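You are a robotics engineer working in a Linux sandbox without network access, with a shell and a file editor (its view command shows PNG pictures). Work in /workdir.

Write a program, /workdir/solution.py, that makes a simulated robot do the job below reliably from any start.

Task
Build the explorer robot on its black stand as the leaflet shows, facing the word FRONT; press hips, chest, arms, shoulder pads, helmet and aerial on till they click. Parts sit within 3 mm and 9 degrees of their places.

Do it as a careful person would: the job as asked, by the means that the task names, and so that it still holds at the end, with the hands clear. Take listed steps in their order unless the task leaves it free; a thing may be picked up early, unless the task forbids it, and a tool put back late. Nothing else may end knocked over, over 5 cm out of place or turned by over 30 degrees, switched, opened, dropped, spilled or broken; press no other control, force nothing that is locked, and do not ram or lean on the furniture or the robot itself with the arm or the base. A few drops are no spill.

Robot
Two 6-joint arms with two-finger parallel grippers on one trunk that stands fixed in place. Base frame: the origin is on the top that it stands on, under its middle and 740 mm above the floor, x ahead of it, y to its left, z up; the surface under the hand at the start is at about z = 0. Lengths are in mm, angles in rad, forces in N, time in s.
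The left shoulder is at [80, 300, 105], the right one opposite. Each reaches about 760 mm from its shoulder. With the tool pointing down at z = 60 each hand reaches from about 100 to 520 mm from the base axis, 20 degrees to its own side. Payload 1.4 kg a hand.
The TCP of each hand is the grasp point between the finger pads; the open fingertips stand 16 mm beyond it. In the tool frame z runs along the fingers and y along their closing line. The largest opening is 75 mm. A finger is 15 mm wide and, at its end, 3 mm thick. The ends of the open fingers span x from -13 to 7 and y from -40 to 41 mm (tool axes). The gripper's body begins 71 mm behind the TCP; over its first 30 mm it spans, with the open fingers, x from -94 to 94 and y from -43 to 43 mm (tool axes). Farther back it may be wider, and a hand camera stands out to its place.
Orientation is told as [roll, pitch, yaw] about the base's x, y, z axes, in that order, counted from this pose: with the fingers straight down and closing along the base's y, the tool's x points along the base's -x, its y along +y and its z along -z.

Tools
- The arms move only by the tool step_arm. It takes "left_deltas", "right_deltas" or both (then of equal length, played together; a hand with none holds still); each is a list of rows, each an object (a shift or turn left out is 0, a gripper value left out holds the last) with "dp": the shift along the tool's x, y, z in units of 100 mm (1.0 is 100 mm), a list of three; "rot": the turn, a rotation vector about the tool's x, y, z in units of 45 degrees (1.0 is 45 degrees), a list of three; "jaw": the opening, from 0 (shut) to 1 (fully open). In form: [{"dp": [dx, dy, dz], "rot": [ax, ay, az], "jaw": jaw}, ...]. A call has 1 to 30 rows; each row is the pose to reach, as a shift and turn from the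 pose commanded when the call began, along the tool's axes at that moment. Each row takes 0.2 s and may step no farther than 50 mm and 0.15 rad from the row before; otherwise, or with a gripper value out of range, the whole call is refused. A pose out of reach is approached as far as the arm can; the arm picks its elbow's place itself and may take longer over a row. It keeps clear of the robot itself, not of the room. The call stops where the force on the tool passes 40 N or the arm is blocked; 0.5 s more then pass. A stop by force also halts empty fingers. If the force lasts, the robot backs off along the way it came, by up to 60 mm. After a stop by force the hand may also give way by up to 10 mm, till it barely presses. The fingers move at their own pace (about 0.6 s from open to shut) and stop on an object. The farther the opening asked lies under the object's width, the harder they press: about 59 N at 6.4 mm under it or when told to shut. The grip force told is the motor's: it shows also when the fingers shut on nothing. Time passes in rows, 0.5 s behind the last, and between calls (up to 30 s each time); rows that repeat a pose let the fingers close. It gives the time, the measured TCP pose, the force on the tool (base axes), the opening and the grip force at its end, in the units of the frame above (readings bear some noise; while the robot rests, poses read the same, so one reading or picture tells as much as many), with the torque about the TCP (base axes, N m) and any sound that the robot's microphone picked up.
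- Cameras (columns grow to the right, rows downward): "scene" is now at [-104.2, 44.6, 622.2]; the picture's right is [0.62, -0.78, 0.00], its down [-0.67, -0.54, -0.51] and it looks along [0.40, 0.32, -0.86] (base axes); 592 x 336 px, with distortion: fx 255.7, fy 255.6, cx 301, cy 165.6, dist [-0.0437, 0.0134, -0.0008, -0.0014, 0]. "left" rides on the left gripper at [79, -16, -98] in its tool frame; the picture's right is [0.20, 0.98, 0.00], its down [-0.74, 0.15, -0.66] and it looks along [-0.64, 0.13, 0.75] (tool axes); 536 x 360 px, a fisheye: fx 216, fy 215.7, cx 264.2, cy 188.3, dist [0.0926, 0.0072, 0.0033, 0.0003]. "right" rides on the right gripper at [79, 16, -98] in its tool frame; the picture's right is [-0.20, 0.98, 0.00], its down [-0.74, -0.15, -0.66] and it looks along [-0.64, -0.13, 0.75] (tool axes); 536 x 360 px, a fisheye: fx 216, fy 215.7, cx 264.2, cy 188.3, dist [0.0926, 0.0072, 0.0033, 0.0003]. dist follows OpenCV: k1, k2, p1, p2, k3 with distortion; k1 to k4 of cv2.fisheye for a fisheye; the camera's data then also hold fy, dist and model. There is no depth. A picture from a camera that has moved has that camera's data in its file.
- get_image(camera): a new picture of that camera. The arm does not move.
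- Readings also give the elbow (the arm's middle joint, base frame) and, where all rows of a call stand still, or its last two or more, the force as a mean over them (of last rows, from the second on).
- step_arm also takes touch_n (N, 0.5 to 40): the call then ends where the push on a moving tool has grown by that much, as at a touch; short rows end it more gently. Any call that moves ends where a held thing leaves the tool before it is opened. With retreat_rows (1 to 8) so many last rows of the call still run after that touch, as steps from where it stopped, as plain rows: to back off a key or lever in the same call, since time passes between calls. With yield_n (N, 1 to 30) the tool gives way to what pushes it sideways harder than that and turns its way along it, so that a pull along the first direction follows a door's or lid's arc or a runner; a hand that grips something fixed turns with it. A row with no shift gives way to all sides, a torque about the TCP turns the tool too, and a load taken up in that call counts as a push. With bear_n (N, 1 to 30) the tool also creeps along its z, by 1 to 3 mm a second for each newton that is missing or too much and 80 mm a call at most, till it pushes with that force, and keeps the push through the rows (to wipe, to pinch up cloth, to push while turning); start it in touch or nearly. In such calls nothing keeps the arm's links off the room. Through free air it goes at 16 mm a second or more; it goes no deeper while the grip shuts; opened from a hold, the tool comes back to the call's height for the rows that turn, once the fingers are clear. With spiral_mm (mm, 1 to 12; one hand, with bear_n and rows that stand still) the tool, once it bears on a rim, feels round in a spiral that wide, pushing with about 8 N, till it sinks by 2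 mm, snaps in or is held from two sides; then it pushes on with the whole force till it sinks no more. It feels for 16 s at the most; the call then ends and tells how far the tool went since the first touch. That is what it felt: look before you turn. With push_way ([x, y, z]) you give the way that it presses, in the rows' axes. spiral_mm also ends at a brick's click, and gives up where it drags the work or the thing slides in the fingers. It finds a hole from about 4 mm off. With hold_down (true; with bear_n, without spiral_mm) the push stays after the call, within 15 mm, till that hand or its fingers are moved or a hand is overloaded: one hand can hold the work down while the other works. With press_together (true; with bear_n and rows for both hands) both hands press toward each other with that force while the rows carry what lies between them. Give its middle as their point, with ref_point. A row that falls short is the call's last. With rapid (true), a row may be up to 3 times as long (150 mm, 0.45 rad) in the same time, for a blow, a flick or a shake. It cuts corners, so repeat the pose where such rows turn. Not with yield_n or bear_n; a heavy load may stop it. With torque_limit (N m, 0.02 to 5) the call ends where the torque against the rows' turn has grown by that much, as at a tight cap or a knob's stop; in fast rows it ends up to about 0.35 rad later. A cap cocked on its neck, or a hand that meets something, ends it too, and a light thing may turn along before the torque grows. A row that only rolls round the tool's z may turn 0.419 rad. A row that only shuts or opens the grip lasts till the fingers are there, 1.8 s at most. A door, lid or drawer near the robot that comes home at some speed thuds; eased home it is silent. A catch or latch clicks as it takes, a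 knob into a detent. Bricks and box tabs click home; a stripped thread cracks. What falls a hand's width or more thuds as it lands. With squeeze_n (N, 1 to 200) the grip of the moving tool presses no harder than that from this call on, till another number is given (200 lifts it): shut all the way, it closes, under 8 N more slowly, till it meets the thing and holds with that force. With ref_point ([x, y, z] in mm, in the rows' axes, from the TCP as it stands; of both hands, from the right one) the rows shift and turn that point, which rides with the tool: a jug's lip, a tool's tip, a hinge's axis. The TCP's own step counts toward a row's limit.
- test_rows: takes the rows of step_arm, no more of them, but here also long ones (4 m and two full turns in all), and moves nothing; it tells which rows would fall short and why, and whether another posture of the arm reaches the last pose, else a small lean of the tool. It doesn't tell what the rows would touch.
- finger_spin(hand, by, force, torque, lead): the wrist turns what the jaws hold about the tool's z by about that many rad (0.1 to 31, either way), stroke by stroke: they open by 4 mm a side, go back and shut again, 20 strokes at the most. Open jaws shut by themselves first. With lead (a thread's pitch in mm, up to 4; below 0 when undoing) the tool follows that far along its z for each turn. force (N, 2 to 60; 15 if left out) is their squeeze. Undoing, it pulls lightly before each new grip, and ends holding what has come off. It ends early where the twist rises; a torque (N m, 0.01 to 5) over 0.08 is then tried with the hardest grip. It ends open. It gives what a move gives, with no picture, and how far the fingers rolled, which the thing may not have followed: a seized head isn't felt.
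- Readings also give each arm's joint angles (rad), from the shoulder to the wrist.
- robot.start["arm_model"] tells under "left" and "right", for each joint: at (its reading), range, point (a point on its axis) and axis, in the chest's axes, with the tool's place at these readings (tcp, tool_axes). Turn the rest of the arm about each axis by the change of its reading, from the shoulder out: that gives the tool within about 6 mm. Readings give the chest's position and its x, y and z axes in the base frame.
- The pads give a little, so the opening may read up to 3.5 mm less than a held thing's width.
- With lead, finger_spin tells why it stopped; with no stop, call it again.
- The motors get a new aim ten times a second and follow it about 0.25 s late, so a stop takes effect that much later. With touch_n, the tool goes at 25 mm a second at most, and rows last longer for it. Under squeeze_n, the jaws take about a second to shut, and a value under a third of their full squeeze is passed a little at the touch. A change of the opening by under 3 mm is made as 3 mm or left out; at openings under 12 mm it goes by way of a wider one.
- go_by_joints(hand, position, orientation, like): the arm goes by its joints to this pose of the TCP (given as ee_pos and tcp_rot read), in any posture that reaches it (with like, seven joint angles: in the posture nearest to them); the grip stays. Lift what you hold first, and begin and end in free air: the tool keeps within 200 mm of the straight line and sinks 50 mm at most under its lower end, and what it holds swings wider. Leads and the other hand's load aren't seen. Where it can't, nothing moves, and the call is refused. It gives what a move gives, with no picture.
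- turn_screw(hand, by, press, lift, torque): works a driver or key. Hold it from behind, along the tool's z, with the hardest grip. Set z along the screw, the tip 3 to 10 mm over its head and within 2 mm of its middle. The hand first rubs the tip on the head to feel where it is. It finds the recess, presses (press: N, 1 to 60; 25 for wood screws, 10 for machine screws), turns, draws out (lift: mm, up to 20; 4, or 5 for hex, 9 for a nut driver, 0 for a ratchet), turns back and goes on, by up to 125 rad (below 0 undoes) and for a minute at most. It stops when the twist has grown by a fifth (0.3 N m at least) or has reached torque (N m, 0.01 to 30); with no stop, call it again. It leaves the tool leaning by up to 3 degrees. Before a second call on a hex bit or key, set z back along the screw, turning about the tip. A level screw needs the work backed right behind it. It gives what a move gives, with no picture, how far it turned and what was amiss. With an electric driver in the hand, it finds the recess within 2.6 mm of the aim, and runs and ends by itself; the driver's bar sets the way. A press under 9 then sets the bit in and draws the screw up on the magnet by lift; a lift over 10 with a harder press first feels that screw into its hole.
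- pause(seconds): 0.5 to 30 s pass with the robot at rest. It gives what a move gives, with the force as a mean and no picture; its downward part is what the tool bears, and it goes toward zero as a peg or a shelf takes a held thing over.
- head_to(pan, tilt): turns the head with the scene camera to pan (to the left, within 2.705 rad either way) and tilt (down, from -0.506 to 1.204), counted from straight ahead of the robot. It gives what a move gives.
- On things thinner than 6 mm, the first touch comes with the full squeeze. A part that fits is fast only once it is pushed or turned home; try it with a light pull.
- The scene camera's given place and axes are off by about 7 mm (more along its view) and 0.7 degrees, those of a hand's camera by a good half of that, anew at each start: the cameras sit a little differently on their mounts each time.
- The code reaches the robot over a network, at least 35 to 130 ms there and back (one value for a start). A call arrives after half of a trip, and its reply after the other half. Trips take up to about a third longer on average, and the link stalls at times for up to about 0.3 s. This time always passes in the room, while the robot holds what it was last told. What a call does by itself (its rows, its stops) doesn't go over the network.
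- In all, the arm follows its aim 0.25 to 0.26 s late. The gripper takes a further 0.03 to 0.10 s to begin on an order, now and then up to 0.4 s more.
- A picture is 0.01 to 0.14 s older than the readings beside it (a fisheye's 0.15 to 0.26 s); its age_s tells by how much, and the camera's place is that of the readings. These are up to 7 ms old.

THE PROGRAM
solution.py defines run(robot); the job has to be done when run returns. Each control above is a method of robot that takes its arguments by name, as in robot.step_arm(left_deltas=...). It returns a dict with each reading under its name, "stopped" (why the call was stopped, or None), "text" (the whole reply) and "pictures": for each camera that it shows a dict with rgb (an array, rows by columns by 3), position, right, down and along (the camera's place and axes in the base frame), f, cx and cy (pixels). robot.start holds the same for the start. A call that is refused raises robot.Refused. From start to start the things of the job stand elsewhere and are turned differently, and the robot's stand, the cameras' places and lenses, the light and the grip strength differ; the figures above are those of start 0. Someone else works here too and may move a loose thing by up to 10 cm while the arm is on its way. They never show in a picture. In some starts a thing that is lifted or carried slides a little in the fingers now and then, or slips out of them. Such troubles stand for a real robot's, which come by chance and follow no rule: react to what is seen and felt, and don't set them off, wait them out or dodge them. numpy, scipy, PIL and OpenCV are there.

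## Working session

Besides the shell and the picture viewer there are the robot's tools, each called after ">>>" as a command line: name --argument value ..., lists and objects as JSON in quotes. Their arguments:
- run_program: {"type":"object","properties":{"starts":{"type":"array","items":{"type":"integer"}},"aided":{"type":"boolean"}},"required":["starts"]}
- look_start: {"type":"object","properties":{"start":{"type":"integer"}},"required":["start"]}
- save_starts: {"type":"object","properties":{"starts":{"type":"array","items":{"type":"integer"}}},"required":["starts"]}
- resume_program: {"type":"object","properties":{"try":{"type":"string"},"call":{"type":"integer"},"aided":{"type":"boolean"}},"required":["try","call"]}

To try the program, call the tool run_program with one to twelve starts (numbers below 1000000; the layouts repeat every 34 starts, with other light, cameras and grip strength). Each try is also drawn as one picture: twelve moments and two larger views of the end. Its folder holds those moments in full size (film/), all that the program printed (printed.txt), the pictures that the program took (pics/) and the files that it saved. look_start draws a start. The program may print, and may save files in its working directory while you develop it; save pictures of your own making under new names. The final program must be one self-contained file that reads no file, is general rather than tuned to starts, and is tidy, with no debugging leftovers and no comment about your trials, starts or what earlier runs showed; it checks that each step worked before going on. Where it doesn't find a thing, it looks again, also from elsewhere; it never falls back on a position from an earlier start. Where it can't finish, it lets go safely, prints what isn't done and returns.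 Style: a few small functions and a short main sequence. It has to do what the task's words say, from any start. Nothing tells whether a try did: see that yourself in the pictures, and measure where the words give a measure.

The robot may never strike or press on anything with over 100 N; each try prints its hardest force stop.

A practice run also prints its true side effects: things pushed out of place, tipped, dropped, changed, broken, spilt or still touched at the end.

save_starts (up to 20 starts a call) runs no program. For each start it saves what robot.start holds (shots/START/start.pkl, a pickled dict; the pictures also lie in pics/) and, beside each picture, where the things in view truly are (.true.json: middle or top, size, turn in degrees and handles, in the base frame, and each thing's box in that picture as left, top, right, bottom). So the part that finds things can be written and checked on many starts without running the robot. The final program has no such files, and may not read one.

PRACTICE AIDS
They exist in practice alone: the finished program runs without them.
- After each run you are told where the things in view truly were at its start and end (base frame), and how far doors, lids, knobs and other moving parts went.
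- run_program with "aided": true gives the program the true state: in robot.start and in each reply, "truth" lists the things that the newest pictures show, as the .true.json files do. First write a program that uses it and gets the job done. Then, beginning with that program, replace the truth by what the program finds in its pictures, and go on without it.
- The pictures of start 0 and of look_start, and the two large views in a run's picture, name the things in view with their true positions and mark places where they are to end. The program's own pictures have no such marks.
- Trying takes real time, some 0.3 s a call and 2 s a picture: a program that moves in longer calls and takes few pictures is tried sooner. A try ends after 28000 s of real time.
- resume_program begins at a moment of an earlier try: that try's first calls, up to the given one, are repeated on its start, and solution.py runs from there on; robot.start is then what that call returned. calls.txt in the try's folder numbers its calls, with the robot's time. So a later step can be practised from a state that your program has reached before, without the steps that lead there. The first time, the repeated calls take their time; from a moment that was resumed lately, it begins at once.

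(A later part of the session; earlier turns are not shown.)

```bash
cd /workdir; cat shapes.py parts.py fit.py
```

```text
from calib import *

# Each paint's tint on an upright face (log red/green, log blue/green, log brightness, all against the mat's colour)
# and how far hue and brightness stray from that.
TINTS = {"white": (0, -.03, .3, .07, .4), "grey": (-.04, -.02, -.15, .07, .35), "black": (-.03, .02, -.85, .08, .35),
         "purple": (.44, .7, -.2, .2, .6), "orange": (.52, -.58, -.25, .17, .6), "blue": (-.68, .19, -.3, .16, .6),
         "yellow": (.14, -.92, 0, .18, .6), "green": (-.27, -.56, -.25, .13, .6), "mat": (-.32, -.09, -.7, .07, .5),
         "wood": (.13, -.22, -.05, .055, .6), "visor": (-.5, .2, -.6, .3, .5), "hole": (0, 0, -1.3, .3, .6), "any": (0, 0, 0, 9, 9)}
PAINTS, PALETTE = list(TINTS), np.float32(list(TINTS.values()))
MAT, WOOD, HOLE, ANY = (PAINTS.index(name) for name in ("mat", "wood", "hole", "any"))

def likeness(tints, paint, rise=None):
    """From 0 to 1, how like a paint the tints are; rise is the upward part of the face's normal, if that is known."""
    p = PALETTE[paint]
    shade = tints[..., 2] - p[..., 2] - .55 * (.5 if rise is None else rise)
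    d = ((tints[..., 0] - p[..., 0]) ** 2 + (tints[..., 1] - p[..., 1]) ** 2) / p[..., 3] ** 2
    return (1 + (d + (shade / p[..., 4]) ** 2 * (.3 if rise is None else 1)) / 6) ** -2

def tint(pic, mat_colour):
    logs = np.log(cv2.GaussianBlur(pic.rgb, (0, 0), .7) / mat_colour * [.7, 1, .9] + .08)
    red, blue = logs[..., 0] - logs[..., 1], logs[..., 2] - logs[..., 1]
    red = np.where(pic.rgb[..., 0] > 245, np.maximum(red, np.minimum(-.6 * blue, .13)), red)
    pic.tints = np.dstack([red, blue, logs.mean(-1)]).astype(np.float32)

def ring(z, wx, wy, c=0.0, x=0.0, y=0.0):
    """Corners of a level rectangle, cut off by c."""
    a, b = wx / 2, wy / 2
    return [(x + i * u, y + j * v, z) for u, v in ([(a - c, b), (a, b - c)] if c else [(a, b)]) for i in (-1, 1) for j in (-1, 1)]

def disc(z, d, x=0.0, y=0.0):
    return [(x + d / 2 * np.cos(a), y + d / 2 * np.sin(a), z) for a in np.arange(16) * np.pi / 8]

def block(z0, z1, *size, **at):
    return ring(z0, *size, **at) + ring(z1, *size, **at)

def rod(z0, z1, d, **at):
    return disc(z0, d, **at) + disc(z1, d, **at)

def peg(z0, z1, w, tip, **at):
    return block(z0, z1 - tip, w, w, **at) + ring(z1, w - 2 * tip * .6, w - 2 * tip * .6, **at)

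class Shape:
    """A union of painted convex solids."""

    def __init__(self, *solids):
        self.solids = solids
        self.points = np.vstack([p for _, p in solids]).astype(float)
        planes, first, paint, edges, start = [], [], [], [], 0
        for name, points in solids:
            hull = ConvexHull(points)
            alike = (np.abs(hull.equations[:, None] - hull.equations) < [.02, .02, .02, .3]).all(-1)
            faces, face = np.unique(alike.argmax(1), return_inverse=True)
            for i, corners in enumerate(hull.simplices):
                for k, j in enumerate(hull.neighbors[i]):
                    if face[i] < face[j]:
                        edges.append([*np.delete(corners, k) + start, face[i] + len(planes), face[j] + len(planes)])
            first.append(len(planes)); planes += list(hull.equations[faces]); paint += [PAINTS.index(name)] * len(faces)
            start += len(points)
        self.planes, self.first, self.paint, self.edges = map(np.array, (planes, first, paint, edges))
        self.solid = np.searchsorted(self.first, np.arange(len(planes)), "right") - 1
        self.low, self.high = self.points.min(0), self.points.max(0)
        ends = self.points[self.edges[:, :2]]
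        dots = np.vstack([np.linspace(a, b, int(np.linalg.norm(b - a) / 7) + 2) for a, b in ends])
        self.dots = dots[np.unique(np.rint(dots / 3), axis=0, return_index=True)[1]]
        self.middle, self.radius = (self.low + self.high) / 2, np.linalg.norm(self.high - self.low) / 2

    def cast(self, T, origin, rays):
        """Distance along each ray to the shape standing at T (inf for a miss), and the face that it meets."""
        o, r = (origin - T[:3, 3]) @ T[:3, :3], rays @ T[:3, :3]
        reach, face = np.full(len(r), np.inf), np.zeros(len(r), int)
        v = self.middle - o
        near = np.nonzero(v @ v - np.maximum(r @ v, 0) ** 2 < self.radius ** 2)[0]
        if len(near):
            slope = (r[near] @ self.planes[:, :3].T).astype(np.float32) + np.float32(1e-9)
            t = -(self.planes[:, :3] @ o + self.planes[:, 3]).astype(np.float32) / slope
            enter = np.where(slope < 0, t, -np.inf)
            a = np.maximum.reduceat(enter, self.first, 1)
            a[(a > np.minimum.reduceat(np.where(slope > 0, t, np.inf), self.first, 1)) | (a < 0)] = np.inf
            reach[near] = a.min(1)
            face[near] = np.where(self.solid == a.argmin(1)[:, None], enter, -np.inf).argmax(1)
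        return reach, face

    def gap(self, T, points):
        """How far points lie outside the shape (at least); below zero inside."""
        local = (points - T[:3, 3]) @ T[:3, :3]
        return np.maximum.reduceat(local @ self.planes[:, :3].T + self.planes[:, 3], self.first, -1).min(-1)

FINGER = [(14.7, -3.8, 6.3, .1, 2.6), (8.7, -11, 6.1, .3, 3.8), (-6.3, -23.3, 6, .6, 5.9), (-23.3, -33.7, 8.6, .5, 9.1),
          (-46.3, -51, 9.4, 1.1, 17.4), (-63, -56, 11, 1, 24)]

FINGERTIP = np.array([1, 0, 14.7])

def finger_solids(width, count):
    cuts = [[[(x, s * (width / 2 + gap + t), z) for x in (a, b) for t in (0, thick)] for z, a, b, gap, thick in FINGER] for s in (-1, 1)]
    return [("any", c[k] + c[k + 1]) for c in cuts for k in range(count)]

@lru_cache(200)
def gripper(width, spare=0):
    """The fingers at an opening, and the body behind them with room to spare round it, in the tool frame."""
    return Shape(*finger_solids(width, 5), ("any", block(-100, spare - 63, 106 + 2 * spare, max(86, width + 50) + 2 * spare, x=-41)))

@lru_cache(2)
def wrist(spare):
    """The camera, its bracket and the hand's motor."""
    return Shape(("any", apply(LENS, np.array(block(-24 - spare, 3 + spare, 24 + 2 * spare, 24 + 2 * spare)))),
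                 ("any", block(-135 - spare, spare - 100, 76 + 2 * spare, 30 + 2 * spare, x=34, y=-16)), ("any", rod(-200, -100, 78 + 2 * spare, x=-44)))

LENS = pose(np.array([[.203, -.738, -.643], [.979, .153, .133], [0, -.657, .754]]), (79, -16, -98))
WRIST = wrist(0)
BODY = Shape(("any", rod(0, 60, 132, x=60, y=300)), ("any", rod(60, 165, 148, x=60, y=300)),
              ("any", block(0, 4, 76, 216, x=50, y=300)), ("any", rod(0, 600, 120, x=-12, y=-8)))
from fit import *

RACK_FLOOR = 4.0
SLANT = [unit(X + Y), unit(X - Y)]

class Kind:
    """A sort of part: its shape, and where it can be gripped as (point, closing axis, width, drawback)."""

    def __init__(self, name, solids, grips=(), turns=1, mouth=0, lean=0):
        self.name, self.shape, self.grips, self.turns = name, Shape(*solids), grips, turns
        self.mouth, self.round = np.array([0, 0, mouth]), turns > 4
        self.lean = moved(np.eye(4), np.r_[0, 0, 0, 0, lean, 0], self.mouth)
        self.spins = [pose(rz(2 * np.pi * k / turns)) for k in range(turns)]
        self.paints = np.setdiff1d(self.shape.paint, [HOLE])

    @cached_property
    def inside(self):
        """Points that fill the part."""
        points = np.random.default_rng(0).uniform(self.shape.low, self.shape.high, (20000, 3))
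        return points[self.shape.gap(np.eye(4), points) < 0]

    @cached_property
    def centre(self):
        return self.inside.mean(0) * ([0, 0, 1] if self.round else 1)

    def tilted(self, T, axis):
        """The part, resting at T, tilted about an axis by most of what would tip it over."""
        poses = [moved(T, np.r_[0 * Z, axis * a], apply(T, self.centre)) for a in np.radians(range(0, 72, 3))]
        rises = [-apply(U, self.shape.points)[:, 2].min() for U in poses]
        k = int(.75 * np.argmax(np.diff(rises, append=-9) < 0))
        return lifted(poses[k], rises[k])

    @cached_property
    def rests(self):
        """The poses in which it can lie on the table, each with how far it may tip from there."""
        shape, centre, found = self.shape, self.centre, []
        for normal in ConvexHull(shape.points).equations[:, :3]:
            R = Rot.align_vectors([-Z], [normal])[0].as_matrix()
            points = (shape.points - centre) @ R.T
            height = -points[:, 2].min()
            foot = ConvexHull(points[points[:, 2] < .4 - height, :2], qhull_options="QJ")
            lean = -foot.equations[:, 2].max() / height
            if lean > .02:
                found.append((-lean, len(found), pose(R, (0, 0, height) - R @ centre * Z)))
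        rests = []
        for lean, _, T in sorted(found):
            if all(T[2, :3] @ S[:3, :3] @ U[2, :3] < .965 for U, _ in rests for S in self.spins):
                rests.append((T, -lean))
        return rests

class Thing:
    def __init__(self, kind, T):
        self.kind, self.shape, self.pose = kind, kind.shape, T

    @property
    def middle(self):
        return apply(self.pose, self.shape.middle)

    @property
    def upright(self):
        return self.pose[2, 2] > .97

    @property
    def freedom(self):
        """How firmly a fit is held to the thing's pose: one that lies, or stands in a hole, may lean."""
        return STANDING if self.upright and self.pose[2, 3] < 2 else LEANING

def socket(z, width):
    return "hole", block(z, z + .05, width, width)

def bore(z, width, **at):
    return "hole", rod(z, z + .05, width, **at)

def arm_kind(name, s):
    x = s * 18.2
    return Kind(name, [("white", block(63, 75, 17, 16.6, x=s * .5)), ("white", block(18, 75, 18, 18, 1.4, x=x)),
                       ("white", block(0, 18, 20, 45, 3.3, x=x, y=-11.5)), ("grey", block(0, 22, 20, 20, 2.6, x=x, y=-44)),
                       socket(75, 7.9), bore(22, 8.6, x=x, y=-44)],
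                [((s * 6, 0, 68), Y, 18, 0), ((x, 0, 62), Y, 18, 1), ((s * 9.6, 0, 69), X, 35, 1), ((x, 0, 40), Y, 18, 4)], mouth=63, lean=-s * .06)

BOOT = Kind("boot", [("purple", block(0, 8.8, 28, 44, 3, y=-4) + ring(16, 24, 26, 2.5, y=1)),
                     ("grey", block(0, 4.8, 22, 9.3, 2, y=-29.4) + ring(8.8, 22, 3.2, 1.5, y=-27.8)), socket(16, 10.3)],
            [((0, 0, 7), X, 28, 0), ((0, -8, 6), Y, 52, 8)])
KNEE = [(s * w / 2, y, z) for z, w, out in ((24, 9, -15), (33, 17.5, -20.6), (43.6, 12.4, -15.7)) for y in (out, -11.5) for s in (-1, 1)]
SHIN = Kind("shin", [("white", ring(0, 28, 29, 4) + ring(15.5, 28, 31, 4, y=1) + ring(44, 22.3, 23.4, 3.2)), ("purple", KNEE), socket(44, 10.3)],
            [((0, 0, 14), X, 28, 0), ((0, 1, 12), Y, 31, 6)])
THIGH = Kind("thigh", [("grey", ring(0, 22, 22, 4) + ring(18, 26, 26, 4) + ring(36, 22, 22, 4)), socket(36, 10.3)],
             [((0, 0, 18), X, 26, 0), ((0, 0, 18), Y, 26, 0)], 4)
HIPS = Kind("hips", [("white", block(0, 12, 68, 28, 4) + ring(20, 58.5, 26.4, 4)), ("white", peg(20, 50, 11.6, 2.5)),
                     ("orange", block(2, 16.5, 15.6, 6, y=-14.6))],
            [((0, -1.8, 10), Y, 31.6, 0), ((0, 0, 33), X, 11.6, 1), ((0, 0, 33), Y, 11.6, 1)])
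WAIST = Kind("waist", [("black", ring(0, 30, 22, 4) + ring(8, 34, 26, 4) + ring(16, 30, 22, 4)), socket(16, 12.3)],
             [((0, 0, 8), X, 34, 0), ((0, 0, 8), Y, 26, 0)], 2)
CHEST = Kind("chest", [("purple", ring(0, 45.5, 30, 4) + ring(26, 60, 36, 5, y=-1) + ring(46, 56, 30, 5)), ("grey", peg(46, 58, 9.6, 2.4)),
                       ("white", block(20, 35.5, 23.5, 6, y=-18.1)), ("grey", block(6, 12, 24, 28, y=30)), ("grey", peg(12, 24.5, 7.2, 2.5, y=32.3))]
             + [("grey", solid) for s in (-1, 1) for solid in (block(14, 30, 19, 20, x=s * 36.8), peg(30, 53.7, 7.1, 2.4, x=s * 39))],
             [((0, -2, 30), Y, 38, 0), ((0, 0, 55), X, 9.6, 3), ((0, 0, 55), Y, 9.6, 3), ((38, 0, 24), Y, 20, 6), ((-38, 0, 24), Y, 20, 6),
              ((0, 34, 9), X, 24, 6), ((0, 0, 5), X, 51, 8)])
RIGHT_ARM, LEFT_ARM = arm_kind("right arm", -1), arm_kind("left arm", 1)
PAD = Kind("shoulder pad", [("orange", block(0, 10, 20, 28, 3) + ring(16, 14.3, 18.5, 3))], [((0, 0, 7), X, 20, 0), ((0, 0, 7), Y, 28, 0)], 2)
BACKPACK = Kind("backpack", [("grey", block(0, 22, 59, 24, 4)), bore(22, 16.8, x=18), bore(22, 16.8, x=-18)],
                [((0, 0, 14), X, 59, 0), ((0, 0, 14), Y, 24, 0), ((0, 6, 16), X, 59, 1), ((0, -6, 16), X, 59, 1)], 2)
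TANK = Kind("tank", [("blue", disc(0, 13.5) + rod(1.3, 36.2, 16) + disc(42.2, 9.2)), ("grey", rod(42.2, 46, 5))], [((0, 0, 32), X, 16, 0), ((0, 0, 23), Z, 46, 6)], 24)
HELMET = Kind("helmet", [("white", ring(0, 24.3, 24.3, 4.3) + block(8, 23, 32, 30, 4.7) + ring(30, 22.4, 22.4, 4.4)), ("white", peg(30, 38.4, 6.1, 2)),
                         ("visor", block(11.2, 20, 22, 5, y=-14.6))],
              [((0, 0, 15), X, 32, 0), ((0, -1, 15), Y, 32, 0)] + [((0, 0, 15), axis, 37.2, 4) for axis in SLANT])
RODS = [[(s * x, y, z) for x, z in ((8.2, 7.6), (5.6, 10), (23.9, 24.8), (21.3, 27.4)) for y in (-2.1, 2.1)] for s in (-1, 1)]
AERIAL = Kind("aerial", [("orange", block(0, 13.6, 16, 16, 2))] + [("orange", solid) for solid in RODS],
              [((0, 0, 8), Y, 16, 0), ((0, 0, 14.5), Y, 16, 1), ((0, 0, 24.8), X, 47.8, 12)], 2)
FLAG = Kind("flag", [("grey", rod(0, 88, 8)), ("green", [(x, y, z) for y in (-.5, .5) for x, z in ((4, 63), (4, 86), (32, 74.5))])],
            [((0, 0, z), rz(a) @ X, 8, 0) for z in (30, 74, 82) for a in np.radians(range(0, 180, 15))])
LANTERN = Kind("lantern", [("black", rod(0, 26.7, 7.8)), ("yellow", rod(26.7, 44, 14)), ("yellow", disc(44, 14) + rod(52.4, 57, 22))],
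               [((0, 0, 36), X, 14, 1), ((0, 0, 55), X, 22, 0)], 24)
STAND = Kind("stand", [("black", ring(0, 132, 96, 17, y=-4) + ring(16, 124.4, 88.4, 15, y=-4))] + [("grey", peg(16, 124.2, 9.5, 3, x=x)) for x in (-21, 21)])
LEAFLET = Kind("leaflet", [("white", [(x, y, z) for x in (-210, 210) for y, z in ((-96, 0), (96, 0), (50, 265), (45, 265))])])
RACK = Kind("rack", [("black", block(0, 20, 28, 96, 3)), bore(20, 9.4, y=32), bore(20, 9.4, y=-32)], turns=2)

# The leaflet's steps: the part's kind, the step that carries it (None: the stand), its seat on that,
# how far above the seat it begins to engage, and whether it clicks.
STEPS = [(BOOT, None, (-21, 0, 16), 108, False), (BOOT, None, (21, 0, 16), 108, False),
         (SHIN, None, (-21, 0, 32), 92, False), (SHIN, None, (21, 0, 32), 92, False),
         (THIGH, None, (-21, 0, 76), 48, False), (THIGH, None, (21, 0, 76), 48, False),
         (HIPS, None, (0, 0, 112.5), 11.7, True), (WAIST, 6, (0, 0, 19.6), 30.4, False), (CHEST, 6, (0, 0, 36), 14, True),
         (RIGHT_ARM, 8, (-39, 0, -32), 22.7, True), (LEFT_ARM, 8, (39, 0, -32), 22.7, True),
         (PAD, 8, (-39, 0, 43), 10.7, True), (PAD, 8, (39, 0, 43), 10.7, True),
         (BACKPACK, 8, (0, 32.3, 12), 12.5, False), (TANK, 13, (-18, 0, 6), 16, False), (TANK, 13, (18, 0, 6), 16, False),
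         (HELMET, 8, (0, 0, 46), 12, True), (AERIAL, 16, (0, 0, 30), 8.4, True),
         (LANTERN, 10, (18.2, -44, 4), 18, False), (FLAG, 9, (-18.2, -44, 4), 18, False)]
from shapes import *

class Outline:
    """Points on the edges of a shape that a picture can show, each with the paints expected on its two sides."""

    def __init__(self, shape, T, pic, others=(), spacing=3.0):
        eye = pic.pose[:3, 3]; self.pic = pic; shape = pic.own or shape
        facing = shape.planes @ (inv(T) @ pic.pose[:, 3]) > 0
        a, b, f, g = shape.edges.T
        sharp = np.einsum("ij,ij->i", shape.planes[f, :3], shape.planes[g, :3]) < .9
        a, b, f, g = shape.edges[(facing[f] != facing[g]) | (facing[f] & sharp)].T
        corners = pic.project(apply(T, shape.points))
        count = np.minimum(np.linalg.norm(corners[a] - corners[b], axis=1) / spacing + .65, 60).astype(int)
        part = (np.arange(count.sum()) - np.repeat(np.cumsum(count) - count, count) + .5) / np.repeat(count, count)
        a, b, f = (np.repeat(v, count) for v in (a, b, f))
        P = apply(T, shape.points[a] + (shape.points[b] - shape.points[a]) * part[:, None])
        along = unit(shape.points[b] - shape.points[a]) @ T[:3, :3].T
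        ray, far = unit(P - eye), np.linalg.norm(P - eye, axis=1)
        side = unit(np.cross(ray, along) + 1e-9)
        rays = unit(np.vstack([ray - side * .002, ray + side * .002]))
        reach, face = shape.cast(T, eye, rays)
        paint, own = np.where(reach < np.inf, shape.paint[face], ANY), reach < np.inf
        for other, U in [*others, *pic.blockers]:
            d, k = other.cast(U, eye, rays)
            paint, own, reach = np.where(d < reach, other.paint[k], paint), own & (reach <= d), np.minimum(d, reach)
        reach, face, paint, own = (v.reshape(2, -1) for v in (reach, face, paint, own))
        mine = own & (shape.solid[face] == shape.solid[f])
        seen = mine.any(0) & (mine | (reach > far * .985)).all(0)
        flush = own.all(0) & (paint[0] == paint[1]) & ((shape.planes[face[0], :3] * shape.planes[face[1], :3]).sum(1) > .9)
        uv = pic.project(P)
        keep = seen & ~flush & pic.shows(uv)
        self.points, self.uv, self.paint, self.source = P[keep], uv[keep], paint[:, keep], (a[keep], b[keep], part[keep])
        step = pic.project(P + along * .1)[keep] - self.uv
        across = pic.project(P + side * .1)[keep] - self.uv
        self.normal = unit(step[:, ::-1] * [1, -1] + 1e-12)
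        gain = (across * self.normal).sum(1) * 10
        self.normal *= np.sign(gain)[:, None]
        self.slope = side[keep] * np.abs(gain)[:, None]
        self.weight = np.where(self.paint[0] == self.paint[1], .3, 1.0)

    def motion(self, pivot):
        """Pixels that each edge point moves across its edge for a shift, and a turn about pivot, of the shape."""
        return np.hstack([self.slope, np.cross(self.points - pivot, self.slope)])

    def profile(self, reach):
        """How well the picture shows each edge, and how steeply its colour changes, at half-pixel steps across it."""
        n = int(2 * reach); s = np.arange(-n - 5, n + 6) / 2
        uv = self.uv[:, None] + self.normal[:, None] * s[:, None]
        along = self.normal[:, None, ::-1] * [1, -1]
        c = sum(sample(self.pic.rgb, uv + k * along) for k in (-1, 0, 1)) / 3
        cut = lambda v, k: v[:, 5 + k:v.shape[1] - 5 + k]
        level = np.sqrt(cut(c, 0).sum(-1) + 30) * .8
        fine, wide = (np.linalg.norm(cut(c, k) - cut(c, -k), axis=-1) / level for k in (2, 5))
        peak = cut(np.pad(fine, ((0, 0), (5, 5)), "edge"), -2) + cut(np.pad(fine, ((0, 0), (5, 5)), "edge"), 2)
        strong = np.minimum(fine, wide) * np.clip(2 * fine / (peak + 1e-3), 0, 1.5) ** 2
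        score = strong / (strong + 1.5)
        if self.pic.tints is not None:
            tints = sample(self.pic.tints, uv)
            for k, way in ((0, -4), (1, 4)):
                mine, facing = self.paint[k, :, None], self.paint[1 - k, :, None]
                like = likeness(cut(tints, way), np.where(mine == ANY, facing, mine))
                score *= np.where(mine == ANY, 1 - .5 * like * (facing != ANY), np.minimum(.15 + 1.4 * like, 1))
        return score, fine * level

    def misses(self, reach):
        """Pixels from each edge point to the edge that the picture shows, and how far that can be trusted."""
        score, fine = self.profile(reach + .5)
        s = (np.arange(fine.shape[1]) - fine.shape[1] // 2) / 2
        l, m, r = fine[:, :-2], fine[:, 1:-1], fine[:, 2:]
        value = score[:, 1:-1] * (m >= l) * (m > r)
        i, k = np.arange(len(m)), (value / (1 + (s[1:-1] / reach) ** 2)).argmax(1)
        l, m, r = l[i, k], m[i, k], r[i, k]
        return s[1:-1][k] + np.clip((r - l) / (2 * m - l - r + 1e-6), -1, 1) / 4, value[i, k] * self.weight

def search(shape, T, pics, axes, spans, others=(), pivot=None, steps=7):
    """The best pose on a lattice about T; axes are the six-vectors of shift and turn along which it spans."""
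    pivot = apply(T, shape.middle) if pivot is None else pivot
    lattice = np.stack(np.meshgrid(*[np.linspace(-s, s, 2 * steps + 1) for s in spans]), -1).reshape(-1, len(spans)) @ axes
    total = np.zeros(len(lattice))
    for pic in pics:
        line = Outline(shape, T, pic, others, 4.0)
        if len(line.uv):
            offset = np.rint(2 * line.motion(pivot) @ lattice.T).astype(int)
            n = min(np.abs(offset).max() + 1, 120)
            score = line.profile(n / 2)[0]
            width = int(n / steps / 2) * 2 + 1
            score = cv2.blur(cv2.dilate(score, np.ones((1, width), np.uint8)), (width, 1))
            total += line.weight @ np.take_along_axis(score, np.clip(offset, -n, n) + n, 1)
    return moved(T, lattice[total.argmax()], pivot)

def refine(shape, T, pics, info, others=(), about=np.zeros(3), reaches=(3, 2, 1.5, 1.5)):
    """Fits the edges; info (6 by 6) ties the shape's point about, and its axes, to where they are.

    Gives the pose, the share of edges found and their number."""
    anchor = T @ pose(p=about)
    for reach in reaches:
        pivot = apply(T, about); J, e, w, full = [np.zeros((0, 6))], [[]], [[]], [[]]
        for pic in pics:
            line = Outline(shape, T, pic, others)
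            if len(line.uv):
                miss, trust = line.misses(reach)
                J.append(line.motion(pivot)); e.append(miss); w.append(trust); full.append(line.weight)
        J, e, w, full = (np.concatenate(v) for v in (J, e, w, full))
        d, off = np.zeros(6), difference(anchor, T @ pose(p=about))
        for scale in (reach / 2, reach / 3, reach / 3):
            W = w / (1 + ((e - J @ d) / scale) ** 2) ** 2
            d = np.linalg.solve(J.T * W @ J + info, J.T * W @ e + info @ off)
        T = moved(T, d, pivot)
    return T, float(W.sum() / (full.sum() + 3)), float(full.sum())

LEVEL = np.eye(6)[[0, 1, 5]]
STANDING = np.diag([1e-2, 1e-2, 1e4, 1e7, 1e7, 3.0])
LEANING = np.diag([1e-2, 1e-2, 3, 300, 300, 3.0])
```

```bash
cd /workdir; cat kin.py cam.py calib.py; cat devrun.py build.py devsol.py st.py show.py
```

```text
import copy
import itertools
from collections import namedtuple
from contextlib import suppress
from functools import cached_property, lru_cache

import cv2
import numpy as np
from scipy.spatial import ConvexHull
from scipy.spatial.transform import Rotation as Rot

# ---------------------------------------------------------------- poses and the left arm's kinematics

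X, Y, Z = np.eye(3)
DOWN = np.diag([-1.0, 1.0, -1.0])
BASE, HAND = np.array([60.0, 300, 105]), np.array([-44, 0, -166.25])
SWEEP = np.array([500, 500, 400, 250, 200, 120])  # about how far the hand moves for a radian of each joint
# The elbow is kept off its full stretch, where the arm does not follow its rows.
LIMITS = np.array([[-2.583, 3.019], [-1.536, 2.059], [0.42, 3.054], [-1.536, 1.536], [0.035, 3.107], [-2.059, 2.059]])


def rx(a):
    c, s = np.cos(a), np.sin(a)
    return np.array([[1, 0, 0], [0, c, -s], [0, s, c]])


def ry(a):
    c, s = np.cos(a), np.sin(a)
    return np.array([[c, 0, s], [0, 1, 0], [-s, 0, c]])


def rz(a):
    c, s = np.cos(a), np.sin(a)
    return np.array([[c, -s, 0], [s, c, 0], [0, 0, 1]])


def pose(R=np.eye(3), p=(0, 0, 0)):
    T = np.eye(4)
    T[:3, :3], T[:3, 3] = R, p
    return T


def inv(T):
    return pose(T[:3, :3].T, -T[:3, :3].T @ T[:3, 3])


def apply(T, points):
    return points @ T[:3, :3].T + T[:3, 3]


def unit(v):
    return v / np.linalg.norm(v, axis=-1, keepdims=True)


def turn(w):
    return Rot.from_rotvec(w).as_matrix()


def rotvec(T):
    return Rot.from_matrix(T[:3, :3]).as_rotvec()


def difference(A, B):
    """The shift and the rotation vector that lead from pose B to pose A."""
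    return np.r_[A[:3, 3] - B[:3, 3], rotvec(A[:3, :3] @ B[:3, :3].T)]


def shifted(T, d):
    return pose(turn(d[3:]) @ T[:3, :3], T[:3, 3] + d[:3])


def moved(T, d, pivot):
    return pose(p=pivot + d[:3]) @ pose(turn(d[3:])) @ pose(p=-pivot) @ T


def lifted(T, height):
    return pose(p=(0, 0, height)) @ T


def tool(yaw, lean, roll=0):
    """The tool's axes when it heads towards yaw and leans outward from pointing down (degrees)."""
    return rz(np.radians(yaw)) @ ry(-np.radians(lean)) @ rx(np.radians(roll)) @ DOWN


def chain(q):
    """The tool's pose, and a point and the axis of each joint."""
    A = rz(-q[0])
    shoulder = BASE + A @ [20, 0, 0]
    elbow = shoulder + A @ ry(q[1]) @ [0, 0, 264]
    wrist = elbow + A @ ry(q[1] + q[2] - np.pi / 2) @ [245, 0, 60]
    B = A @ ry(q[1] + q[2] + q[3] - np.pi)
    knuckle = wrist + B @ [0, 0, -74]
    C = B @ rx(q[4] - np.pi / 2) @ rz(q[5])
    return (pose(C @ DOWN, knuckle + C @ HAND), np.array([BASE, shoulder, elbow, wrist, knuckle, knuckle]),
            np.array([-Z, A[:, 1], A[:, 1], A[:, 1], B[:, 0], C[:, 2]]))


def fk(q):
    return chain(q)[0]


def jac(q, point=np.zeros(3)):
    """How a point of the tool shifts, and the tool turns, with each joint."""
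    T, points, axes = chain(q)
    return np.vstack([np.cross(axes, apply(T, point) - points).T, axes.T])


def links(q):
    """Middles and radii of balls that hold the elbow, the forearm and the wrist motors."""
    _, points, axes = chain(q)
    forearm = points[3] - np.outer(np.linspace(0, 245, 9), rz(-q[0]) @ ry(q[1] + q[2] - np.pi / 2) @ X)
    return np.vstack([forearm, points[2], points[4], points[4] + 58 * axes[4]]), np.array([42, 40, 38, 38, 38, 40, 45, 55, 58, 58, 42, 42])


def weight_lever(q):
    """The lever of the hand's weight about each joint."""
    return -jac(q, np.array([-40, 0, -110]))[2]


def ik(T):
    """Joint angles for a tool pose, or for a list of them; not a number where it is out of reach."""
    C = T[..., :3, :3] @ DOWN
    x, y, z = (T[..., :3, 3] - C @ HAND - BASE).T
    yaw, rows = np.arctan2(y, x), np.moveaxis(C, (-2, -1), (0, 1))
    ahead, side = np.cos(yaw) * rows[0] + np.sin(yaw) * rows[1], np.cos(yaw) * rows[1] - np.sin(yaw) * rows[0]
    pitch, forearm = np.arctan2(ahead[2], rows[2, 2]), np.hypot(245, 60)
    out, up = np.hypot(x, y) + 74 * np.sin(pitch) - 20, z + 74 * np.cos(pitch)
    with np.errstate(invalid="ignore"):
        bend = np.arccos((out ** 2 + up ** 2 - 264 ** 2 - forearm ** 2) / (2 * 264 * forearm))
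    shoulder = np.arctan2(out, up) - np.arctan2(forearm * np.sin(bend), 264 + forearm * np.cos(bend))
    elbow = bend + np.arctan2(60, 245)
    return np.array([-yaw, shoulder, elbow, pitch + np.pi - shoulder - elbow, np.arccos(np.clip(side[2], -1, 1)), np.arctan2(side[0], side[1])]).T


def margin(q):
    """How far the joints keep from their stops; below zero where they cannot take these angles."""
    return np.fmax(np.minimum(q - LIMITS[:, 0], LIMITS[:, 1] - q).min(-1), -1)


def read_pose(reply):
    return pose(Rot.from_euler("xyz", reply["left_tcp_rot"]).as_matrix() @ DOWN, reply["left_ee_pos"])
from kin import *
GRID = 20.0
class Picture:
    def __init__(self, data):
        self.rgb = data["rgb"].astype(np.float32)
        self.focal = np.array([data["f"], data["fy"]]); self.centre = np.array([data["cx"], data["cy"]])
        self.dist = np.array(data["dist"], float); self.fisheye = data["model"] == "fisheye"
        axes = np.array([data["right"], data["down"], data["along"]], float).T
        u, _, vt = np.linalg.svd(axes)
        self.told = pose(u @ vt, data["position"]); self.pose = self.told.copy()
    tints = own = info = None; blockers = ()
    def shows(self, uv, rim=3):
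        return ((uv > rim) & (uv < np.array(self.rgb.shape[1::-1]) - 1 - rim)).all(-1)
    def pixels(self, v):
        k = self.dist
        if self.fisheye:
            r = np.hypot(v[..., 0], v[..., 1]) + 1e-9
            a = np.arctan2(r, v[..., 2]); a2 = a * a
            n = v[..., :2] * (a * (1 + a2 * (k[0] + a2 * (k[1] + a2 * (k[2] + a2 * k[3])))) / r)[..., None]
        else:
            z = np.maximum(v[..., 2], 1e-3)
            x, y = v[..., 0] / z, v[..., 1] / z; r2 = np.minimum(x * x + y * y, 4)
            g = 1 + r2 * (k[0] + r2 * (k[1] + r2 * k[4]))
            n = np.stack([x * g + 2 * k[2] * x * y + k[3] * (r2 + 2 * x * x), y * g + k[2] * (r2 + 2 * y * y) + 2 * k[3] * x * y], -1)
        return n * self.focal + self.centre
    def project(self, P, T=None):
        T = self.pose if T is None else T
        return self.pixels((P - T[:3, 3]) @ T[:3, :3])
    def rays(self, uv):
        n = (np.asarray(uv, float) - self.centre) / self.focal; k = self.dist
        if self.fisheye:
            d = np.hypot(n[..., 0], n[..., 1]) + 1e-9; a = np.minimum(d, 1.5)
            for _ in range(5):
                a2 = a * a
                a = a - (a * (1 + a2 * (k[0] + a2 * (k[1] + a2 * (k[2] + a2 * k[3])))) - d) / (1 + a2 * (3 * k[0] + a2 * (5 * k[1] + a2 * (7 * k[2] + 9 * a2 * k[3]))))
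            return np.concatenate([n * (np.sin(a) / d)[..., None], np.cos(a)[..., None]], -1)
        v = np.concatenate([n, np.ones(n.shape[:-1] + (1,))], -1)
        for _ in range(8):
            v[..., :2] += (np.asarray(uv) - self.pixels(v)) / self.focal
        return v / np.linalg.norm(v, axis=-1, keepdims=True)
    def on_level(self, uv, z=0.0):
        d = self.rays(uv) @ self.pose[:3, :3].T
        return self.pose[:3, 3] + d * ((z - self.pose[2, 3]) / np.minimum(d[..., 2:], -1e-6))
def sample(im, uv):
    sh = uv.shape[:-1]
    m = np.ascontiguousarray(uv.reshape(-1, 1, 2) if len(sh) != 2 else uv, np.float32)
    return cv2.remap(im, m, None, cv2.INTER_LINEAR, borderMode=cv2.BORDER_REPLICATE).reshape(sh + im.shape[2:])
def matmask(pic):
    L = np.log(cv2.GaussianBlur(pic.rgb, (0, 0), 1.2) + 6)
    gr, bg = L[..., 1] - L[..., 0], L[..., 2] - L[..., 1]
    return ((gr > 0.16) & (bg > -0.45) & (bg < 0.03)).astype(np.uint8)
def ridges(pic):
    """unit rays of points on the grid lines and normals of planes through line and camera"""
    mask = cv2.erode(matmask(pic), np.ones((5, 5), np.uint8))
    g = np.log(cv2.GaussianBlur(pic.rgb @ np.float32([.3, .4, .3]), (0, 0), 1.1) + 6)
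    d = lambda im, x, y: cv2.Sobel(im, cv2.CV_32F, x, y, ksize=3) / (8 if x + y == 1 else 4)
    gx, gy, xx, yy, xy = d(g, 1, 0), d(g, 0, 1), d(g, 2, 0), d(g, 0, 2), d(g, 1, 1)
    a, b = (cv2.GaussianBlur(t, (0, 0), 0.7) for t in ((xx - yy) / 2, xy))
    lam = (xx + yy) / 2 - np.hypot(a, b)
    y, x = np.nonzero((mask > 0) & (lam < -0.004) & (np.hypot(a, b) > -0.3 * lam))
    w = -lam * (lam < 0) * mask
    a2, b2 = (cv2.GaussianBlur(t * w, (0, 0), 2.0)[y, x] for t in (a, b))
    ang = 0.5 * np.arctan2(-b2, -a2); n = np.stack([np.cos(ang), np.sin(ang)], 1)
    t = -(gx[y, x] * n[:, 0] + gy[y, x] * n[:, 1]) / lam[y, x]
    ok = np.abs(t) < 0.55
    uv = (np.stack([x, y], 1) + n * t[:, None])[ok]; n = n[ok]
    r = pic.rays(uv); m = np.cross(r, pic.rays(uv + n[:, ::-1] * [1, -1]))
    return r, m / np.linalg.norm(m, axis=1, keepdims=True), -lam[y, x][ok], uv
def level(R, r, m, w):
    for s in (0.2, 0.12, 0.08, 0.05, 0.05, 0.04, 0.04):
        M = m @ R.T; ax = (np.abs(M[:, 1]) < np.abs(M[:, 0])).astype(int)
        e = M[np.arange(len(M)), ax]; J = np.cross(M, np.eye(3)[ax])
        W = w / (1 + (e / s) ** 2) ** 2 * ((r @ R[2]) < -0.15)
        R = turn(-np.linalg.solve(J.T * W @ J + 1e-3 * np.eye(3), J.T * W @ e)) @ R
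    return R
def gridterms(T, r, m):
    D = r @ T[:3, :3].T; M = m @ T[:3, :3].T; i = np.arange(len(r))
    ax = (np.abs(M[:, 0]) < np.abs(M[:, 1])).astype(int)   # coordinate that is constant along the line
    h = T[2, 3]; s = -h / np.minimum(D[:, 2], -1e-3)
    off = D[i, ax] * s; c = T[ax, 3] + off
    e = (c + GRID / 2) % GRID - GRID / 2
    N = np.eye(3)[ax] * h + np.outer(off, [0, 0, 1]); rho = np.hypot(h, off); N /= rho[:, None]
    k = 216 / s
    res = e * h / rho * k; gap = GRID * h / rho * k
    J = np.hstack([N * k[:, None], np.cross(D, N) * 216])
    ok = (D[:, 2] < -0.1) & (gap > 5) & (np.abs(M[i, 1 - ax]) < 0.2)
    return res, J, gap, ok, c, ax
def gridfit(T, r, m, w, scales=(3, 2, 2, 1.2, 1.2, 0.7, 0.7, 0.5, 0.5)):
    for s in scales:
        res, J, gap, ok, c, ax = gridterms(T, r, m)
        W = w * ok * (gap > 4 * s) / (1 + (res / s) ** 2) ** 2
        H = J.T * W @ J
        T = shifted(T, -np.linalg.solve(H + np.diag([.1] * 3 + [3000] * 3), J.T * W @ res))
    res, J, gap, ok, c, ax = gridterms(T, r, m)
    return T, H, float((w * ok * (np.abs(res) < 0.7)).sum()), float((w*ok).sum())
def gridpose(pic, T, wide=True):
    r, m, w, uv = ridges(pic); w = np.minimum(w / 0.015, 1)
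    if len(r) < 100: return None
    R = level(T[:3, :3], r, m, w); best = None
    for tilt in ([0,0,0],[.015,0,0],[-.015,0,0],[0,.015,0],[0,-.015,0]):
        T1 = pose(turn(tilt)@R, T[:3, 3]); res, J, gap, ok, c, ax = gridterms(T1, r, m)
        ok &= gap > 9
        hs = np.arange(-25, 25.1, 1.0) + T[2, 3]; off = (c - T[ax, 3]) / T[2, 3]
        Z = np.array([np.exp(2j * np.pi / GRID * (T[a, 3] + np.outer(hs, off[ok & (ax == a)]))) @ w[ok & (ax == a)] for a in (0, 1)])
        k = np.abs(Z).sum(0).argmax()
        T1[:3, 3] = [*(T[:2, 3] - np.angle(Z[:, k]) * GRID / 2 / np.pi), hs[k]]
        out = gridfit(T1, r, m, w)
        if best is None or out[2] > best[2]: best = out
    return best
from cam import *

class Calibration:
    """Where an arm's tool and camera truly are, learnt from the mat's grid.

    Unknowns, six of each: joint offsets, joint play, give under gravity, place of the trunk, camera mount."""
    SPREAD = np.array([.035] * 6 + [.003, .001, .001, .002, .001, .001] + [1e-5, .006, .004, .006, .008, 1e-5]
                      + [60, 60, 3, .005, .008, .15] + [4] * 3 + [.005] * 3)

    def __init__(self, mount):
        self.mount0 = mount
        self.x = np.zeros(30); self.x[[13, 15, 16, 22]] = .006, .005, .01, -.017; self.cov = np.diag(self.SPREAD ** 2)
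        self.prior = np.diag(self.SPREAD ** -2.0); self.pull = self.prior @ self.x
        self.seen = []

    def terms(self, q, push):
        load = weight_lever(q) / [1, 300, 300, 100, 100, 100]
        return np.hstack([np.eye(6), np.diag(np.tanh(push / .004)), np.diag(load)])

    def trunk(self):
        return shifted(np.eye(4), self.x[18:24])

    def mount(self):
        return shifted(self.mount0, self.x[24:])

    def tool(self, q, push=np.zeros(6)):
        return self.trunk() @ fk(q + self.terms(q, push) @ self.x[:18])

    def joints(self, T, push=np.zeros(6)):
        q = ik(inv(self.trunk()) @ T)
        return q - self.terms(q, push) @ self.x[:18]

    def camera(self, q, B):
        T, points, axes = chain(q + B @ self.x[:18])
        C = T @ self.mount()
        J = np.zeros((6, 30))
        J[:, :18] = np.vstack([np.cross(axes, C[:3, 3] - points).T, axes.T]) @ B
        J[:, 18:24] = np.eye(6); J[:3, 21:24] = np.cross(np.eye(3), C[:3, 3]).T
        J[:3, 24:27] = J[3:, 27:] = T[:3, :3]
        return self.trunk() @ C, J

    def pin_mount(self, mount):
        """Takes in where the camera sees the point between the fingers."""
        A = np.zeros((3, 30)); A[:, 24:27] = np.eye(3); A[:, 27:] = np.cross(self.mount0[:3, 3], np.eye(3)).T
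        self.prior += A.T @ A / .15 ** 2; self.pull += A.T @ A[:, 24:] @ difference(mount, self.mount0) / .15 ** 2
        self.solve()

    def learn(self, q, push, C, cov):
        self.seen = self.seen[-79:] + [(q, self.terms(q, push), C, np.linalg.inv(cov + NOISE))]
        self.solve()

    def solve(self):
        for _ in range(2):
            H, g = self.prior.copy(), self.pull - self.prior @ self.x
            for q, B, C, W in self.seen:
                model, J = self.camera(q, B)
                e = difference(C, model)
                W = W / (1 + e @ W @ e / 25)
                H += J.T @ W @ J; g += J.T @ W @ e
            self.cov = np.linalg.inv(H); self.x = self.x + self.cov @ g

NOISE = np.diag(np.array([.6] * 3 + [.003] * 3) ** 2)

def grid_pose(pic, C, mat):
    """The camera's pose by the mat's grid, to within whole squares, and its covariance; None where too little of it shows."""
    out = gridpose(pic, inv(mat) @ C)
    if out is None or out[2] < 200 or out[2] < .66 * out[3]:
        return None
    A = np.kron(np.eye(2), mat[:3, :3])
    return mat @ out[0], A @ np.linalg.inv(out[1] + np.diag([.01] * 3 + [100] * 3)) @ A.T * 4

def unwrap(cal, pic, mat):
    """Picks the grid's square by the calibration: the pose, its misfit, and by how much the next square is worse."""
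    C, J = cal.camera(pic.q, cal.terms(pic.q, pic.push))
    T, cov = pic.grid
    W = np.linalg.inv(J @ cal.cov @ J.T + NOISE + cov)
    near = np.rint(mat[:3, :2].T @ (C - T)[:3, 3] / GRID)
    poses = [pose(p=mat[:3, :2] @ (near + [i, j]) * GRID) @ T for i in (-1, 0, 1) for j in (-1, 0, 1)]
    misfit = np.array([difference(U, C) @ W @ difference(U, C) for U in poses])
    return poses[misfit.argmin()], misfit.min(), np.sort(misfit)[1] - misfit.min()

def find_mat(pic, C):
    """A frame on the mat's grid, fixed so that the camera of this picture stands where it is thought to."""
    r, m, w, uv = ridges(pic)
    lines = np.cross(m @ C[:3, :3].T, [0, 0, 1])
    frame = pose(rz(np.angle(np.minimum(w, .015) @ np.exp(4j * np.arctan2(lines[:, 1], lines[:, 0]))) / 4), (0, 0, .4))
    guess = inv(frame) @ C
    T = gridpose(pic, guess)[0]
    return pose(p=C[:3, 3] * [1, 1, 0]) @ pose(rz(-difference(T, guess)[5])) @ pose(p=-(frame @ T)[:3, 3] * [1, 1, 0]) @ frame
import sys, os, json, pickle, time, traceback
sys.path.insert(0,'/workdir')
from job import *
np.set_printoptions(precision=2,suppress=True,linewidth=200)
KINDS={'purple boot':BOOT,'white shin':SHIN,'grey thigh':THIGH,'black waist':WAIST,'blue air tank':TANK,'grey backpack':BACKPACK,'flag':FLAG,'yellow lantern':LANTERN,
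 'white hip block':HIPS,'purple chest':CHEST,'orange shoulder pad':PAD,'white helmet':HELMET,'orange aerial':AERIAL,'figure stand':STAND}
LEAF=LEAFLET
def from_truth(n):
    out=[]
    for t in json.load(open(f'/workdir/runs/007_start{n}/truth.json')):
        k=KINDS.get(t['name'])
        if t['name']=='white arm': k=LEFT_ARM if t['centre'][0]<330 else RIGHT_ARM
        yaw=t['yaw']
        if k is None and t['name']!='leaflet': continue
        if t['name']=='leaflet': k=LEAF; yaw=t['yaw']
        R=rz(np.radians(yaw)); T=pose(R,np.array(t['centre'])-R@k.shape.middle); T[2,3]=t['foot_top_z'][0]
        out.append(Thing(k,T))
        if k is LANTERN: out.append(Thing(RACK,pose(R,[*(np.array(t['centre'])+R@[0,32,0])[:2],0])))
    return out
class Logger:
    def __init__(s,robot): s.r=robot; s.Refused=robot.Refused; s.start=robot.start; s.log=[]
    def __getattr__(s,name):
        f=getattr(s.r,name)
        def g(**kw):
            r=f(**kw); s.log.append((name,kw,{k:v for k,v in r.items() if k!='pictures'})); return r
        return g
ALL={k.name:k for k in list(globals().values()) if isinstance(k,Kind)}
class Pk(pickle.Pickler):
    def persistent_id(s,o):
        if isinstance(o,Kind): return ('k',o.name)
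        if isinstance(o,Shape):
            for k in ALL.values():
                if k.shape is o: return ('s',k.name)
        if isinstance(o,Logger): return ('r',0)
class Un(pickle.Unpickler):
    def persistent_load(s,i): return s.robot if i[0]=='r' else ALL[i[1]] if i[0]=='k' else ALL[i[1]].shape
SHOTS=[]; CUR={}; T0=time.time()
_look=Arm.look
def logged(self):
    job=CUR['job']; p=_look(self); c=copy.copy(p); c.rgb=p.rgb.astype(np.uint8); c.tints=None
    SHOTS.append((c,[(t.kind.name,t.pose.copy()) for t in job.things],job.held and job.held.kind.name,job.in_hand,len(job.arm.robot.log))); return p
Arm.look=logged
def save_state(job,step):
    Pk(open(f'state{step}.pkl','wb')).dump(job); print('%d %s (call %d) wall %d cpu %d'%(step,STEPS[step][0].name,len(job.arm.robot.log)+CUR.get('base',0),time.time()-T0,time.process_time()))
def resume(robot,run,step,base):
    start=os.getcwd().split('_')[-1]
    u=Un(open(f'/workdir/runs/{run:03d}_{start}/state{step}.pkl','rb')); u.robot=Logger(robot); job=CUR['job']=u.load(); CUR['base']=base; return job
def setup(robot):
    job=CUR['job']=Job(Logger(robot))
    job.first_survey()
    return job
def gauge(job,truth):
    t=next(t for t in truth if t['name']=='figure stand'); R=rz(np.radians(t['yaw'])); T=pose(R,np.array(t['centre'])-R@STAND.shape.middle); T[2,3]=0
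    return T@inv(job.all(STAND)[0].pose)
def drive(robot,first=0,last=20,res=None):
    go(resume(robot,*res) if res else setup(robot),first,last)
def go(job,first,last):
    try:
        for step in range(first,last):
            save_state(job,step)
            if not job.complete(step): break
        if last==20: job.leave()
    except Exception: traceback.print_exc(file=sys.stdout)
    finish(job); print(' '*1500)
def finish(job):
    pickle.dump((SHOTS,job.arm.robot.log),open('log.pkl','wb'))
"""Joins the modules into one file without the development notes."""
import ast, re, sys
out=[]
for name in 'kin cam calib shapes fit parts scene arm plan bench planner job'.split():
    text=open(f'/workdir/{name}.py').read(); lines=text.split('\n'); drop=set()
    for node in ast.walk(ast.parse(text)):
        seg=lambda n: ast.get_source_segment(text,n)
        if (isinstance(node,ast.ImportFrom) and node.names[0].name=='*' or isinstance(node,ast.FunctionDef) and node.name=='note'
            or isinstance(node,ast.Expr) and seg(node).startswith('note(') or isinstance(node,ast.If) and seg(node.test)=='DEBUG'
            or isinstance(node,ast.Assign) and seg(node).startswith('DEBUG')):
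            drop|=set(range(node.lineno-1,node.end_lineno))
    out.append('\n'.join(l for i,l in enumerate(lines) if i not in drop).strip('\n'))
text='\n\n\n'.join(out)+'\n'
text=re.sub(r'\n{2,}(?=(def |class |@|# ---))','\n\n\n',text)
text=re.sub(r'\n{4,}','\n\n\n',text)
compile(text,'solution.py','exec')
open(sys.argv[1] if len(sys.argv)>1 else '/workdir/solution.py','w').write(text)
print(text.count('\n'),'lines')
import sys; sys.path.insert(0,'/workdir')
from devrun import *
def run(robot): drive(robot)
from show import *
def state(run,start,step):
    u=Un(open(f'/workdir/runs/{run:03d}_start{start}/state{step}.pkl','rb')); u.robot=None; job=CUR['job']=u.load(); job.arm.shunned=[]; job.other_hand=getattr(job,'other_hand',pose(p=(299,-241,150))); return job
def listing(job):
    for t in job.things:
        if t not in job.built: print('  ',t.kind.name,t.pose[:3,3].round(0),'up',t.pose[2,:3].round(1),'yaw %d'%np.degrees(np.arctan2(t.pose[1,0],t.pose[0,0])),'az/r %d %d'%job.bearing(t.middle))
lean=lambda T:round(np.degrees(np.arctan2(-T[2,0],-T[2,2])))
def tellplan(p,T=None): print(p and ('cost %.1f w %d'%(p.cost,p.width),p.goal is not None and p.goal[:3,3].round(),p.first[:3,3].round()))
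def final(run,start,step,k=-1):
    job=state(run,start,step); shots,log=loadrun(run,start)
    job.things=list(job.built)
    for n,T in shots[k][1]:
        if not any(t.kind.name==n and np.linalg.norm(t.pose[:3,3]-T[:3,3])<8 for t in job.built): job.things.append(Thing(ALL[n],T))
    return job,shots,log
def live(job,shot):
    p=copy.copy(shot[0]); p.rgb=p.rgb.astype(np.float32); tint(p,job.arm.mat_colour); p.blockers=p.blockers[:1]; return p
from devrun import *
from look import virt
from mont import *
import glob
def loadrun(n,s=''):
    return pickle.load(open(glob.glob(f'/workdir/runs/{int(n):03d}_start{s}*')[0]+'/log.pkl','rb'))[:2]
def overlay(shot,k=2):
    p,things,held,in_hand,idx=shot[:5]
    im=up(p.rgb[:,:,::-1].copy(),k); p=copy.copy(p); p.rgb=p.rgb.astype(np.float32)
    L=[(ALL[n].shape,T) for n,T in things if n!=held and n in ALL]
    if held: L.append((ALL[held].shape,p.tool@in_hand))
    p.blockers=p.blockers[:1]
    for s,T in L:
        if np.linalg.norm(T[:3,3]-p.pose[:3,3])>330 or not p.shows(p.project(apply(T,s.middle)),-40): continue
        for u in Outline(s,T,p,[o for o in L if o[1] is not T],3).uv: cv2.circle(im,(int((u[0]+.5)*k*8-4),int((u[1]+.5)*k*8-4)),6,(0,255,255),-1,cv2.LINE_AA,3)
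    return im
if __name__=='__main__':
    shots,log=loadrun(*sys.argv[1].split(':'))
    ims=[overlay(shots[int(i)])[80:640,236:836] for i in sys.argv[2:]]
    print(len(shots)); mont(ims,min(3,len(ims)))
```

View /workdir/start0/pics/000_scene.png

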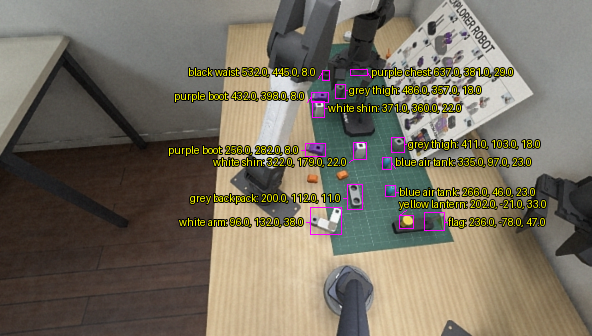

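```bash
cd /workdir; ls runs | tail -12; ls runs/053_start15 runs/053_start15/film; cat t10.py; cat sm.sh pr.sh
```

```text
051_start0
051_start10
051_start12
051_start9
052_start12
052_start13
052_start14
052_start9
053_start15
053_start16
053_start17
053_start18
runs/053_start15:
calls.txt
film
film.png
log.pkl
pics
printed.txt
solution.py
state0.pkl
state1.pkl
state10.pkl
state11.pkl
state12.pkl
state13.pkl
state2.pkl
state3.pkl
state4.pkl
state5.pkl
state6.pkl
state7.pkl
state8.pkl
state9.pkl

runs/053_start15/film:
00_0s.png
01_70s.png
02_123s.png
03_186s.png
04_282s.png
05_404s.png
06_637s.png
07_888s.png
08_1095s.png
09_1294s.png
10_1596s.png
11_1850s.png
from off import *
import glob
lean=lambda T:round(np.degrees(np.arctan2(-T[2,0],-T[2,2])))
class Dry(Job):
    def move(s,thing,goal,rest):
        p=s.plan_move(thing,goal); print('  ',len(s.built),'move',thing.kind.name,goal[:2,3].round(),'up',goal[2,:3].round(1),'cost %.1f'%p.cost,'w',p.width,'lean',lean(thing.pose@p.first),lean(goal@p.last)); thing.pose=rest
    def drag(s,thing):
        p=s.pinch(thing,25)
        print('  ',len(s.built),'drag',thing.kind.name,'r %.0f'%s.radius(thing),'cost %.1f tilt %.2f w %.0f'%(p.cost,(thing.pose@p.first)[2,1],p.width),'tip z %.0f'%apply(thing.pose@p.first,[1,0,14.7])[2]); thing.pose=thing.pose@p.last@inv(p.first)
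    def mount(s,thing,seat):
        b=s.plan_mount(thing,seat); T=seat.at()@b.last
        if b.cost>8 or V: print('  ',len(s.built),seat.kind.name,'cost %.1f'%b.cost,'w',b.width,'lean',lean(T),'at',b.last[:3,3].round(),'rel',b.ending,'yaw',round(np.degrees(np.arctan2(T[1,1],T[0,1]))-90))
        thing.pose=seat.at(); s.built.append(thing)
def dry(n):
    f=f'/workdir/dry{n}.pkl'
    if not os.path.exists(f):
        arm,pics=load_survey(n); job=Job.__new__(Job); job.arm=arm; job.things=[]; job.built=[]; job.held=None; job.dice=np.random.default_rng(0)
        job.take_stock(arm.calibrate(pics),False); Pk(open(f,'wb')).dump(job)
    job=Un(open(f,'rb')).load(); job.__class__=Dry; job.other_hand=pose(p=(299,-241,126)); job.arm.shunned=[]; return job
V='-v' in sys.argv
if __name__=='__main__':
  for n in [int(a) for a in sys.argv[1:] if a!='-v']:
    job=dry(n); print('start',n); t0=time.time()
    for step in range(20):
        try: job.build()
        except Trouble as e: print('  FAIL',step,repr(e)); break
    print('  t %.0f'%(time.time()-t0),flush=True)
#!/bin/bash
# summary of a run: sm.sh RUN
for d in /workdir/runs/$(printf %03d $1)_start*; do echo "== ${d##*start}"; grep -E "^(step|[0-9]+ |Trace|[A-Za-z]*Error|not done|Not done)" $d/printed.txt | cut -c1-100 | uniq -c | awk '$2~/^[0-9]+$/{sub(/\)/,"",$(NF-4)); printf "%s:%s ", $2, $(NF-4); next}{n=$1; $1=""; print "\n   " $0 (n>1?" x" n:"")}END{print ""}'; done
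#!/bin/bash
# compact print of a run's log: pr.sh RUN [from-regex] [start] [to-regex]
f=$(ls -d /workdir/runs/$(printf %03d $1)_start${3}*|head -1)/printed.txt
sed -n "/${2:-.}/,/${4:-NEVER}/p" $f | sed 's/  */ /g; s/\[ /[/g; s/ \]/]/g; s/\(\[[^]]*\]\)/\1/g; s/\([0-9]\.[0-9]\)[0-9]\{2,\}/\1/g' | python3 -c "
import sys,re
for l in sys.stdin:
    l=re.sub(r'\[([^\]\']*)\]',lambda m:'['+' '.join(('%.1f'%float(x)).replace('-0.0','0').replace('.0','') for x in m.group(1).split())+']' if re.fullmatch(r'[-0-9. e]*',m.group(1)) else m.group(0),l.rstrip())
    if l: print(l[:170])"
```

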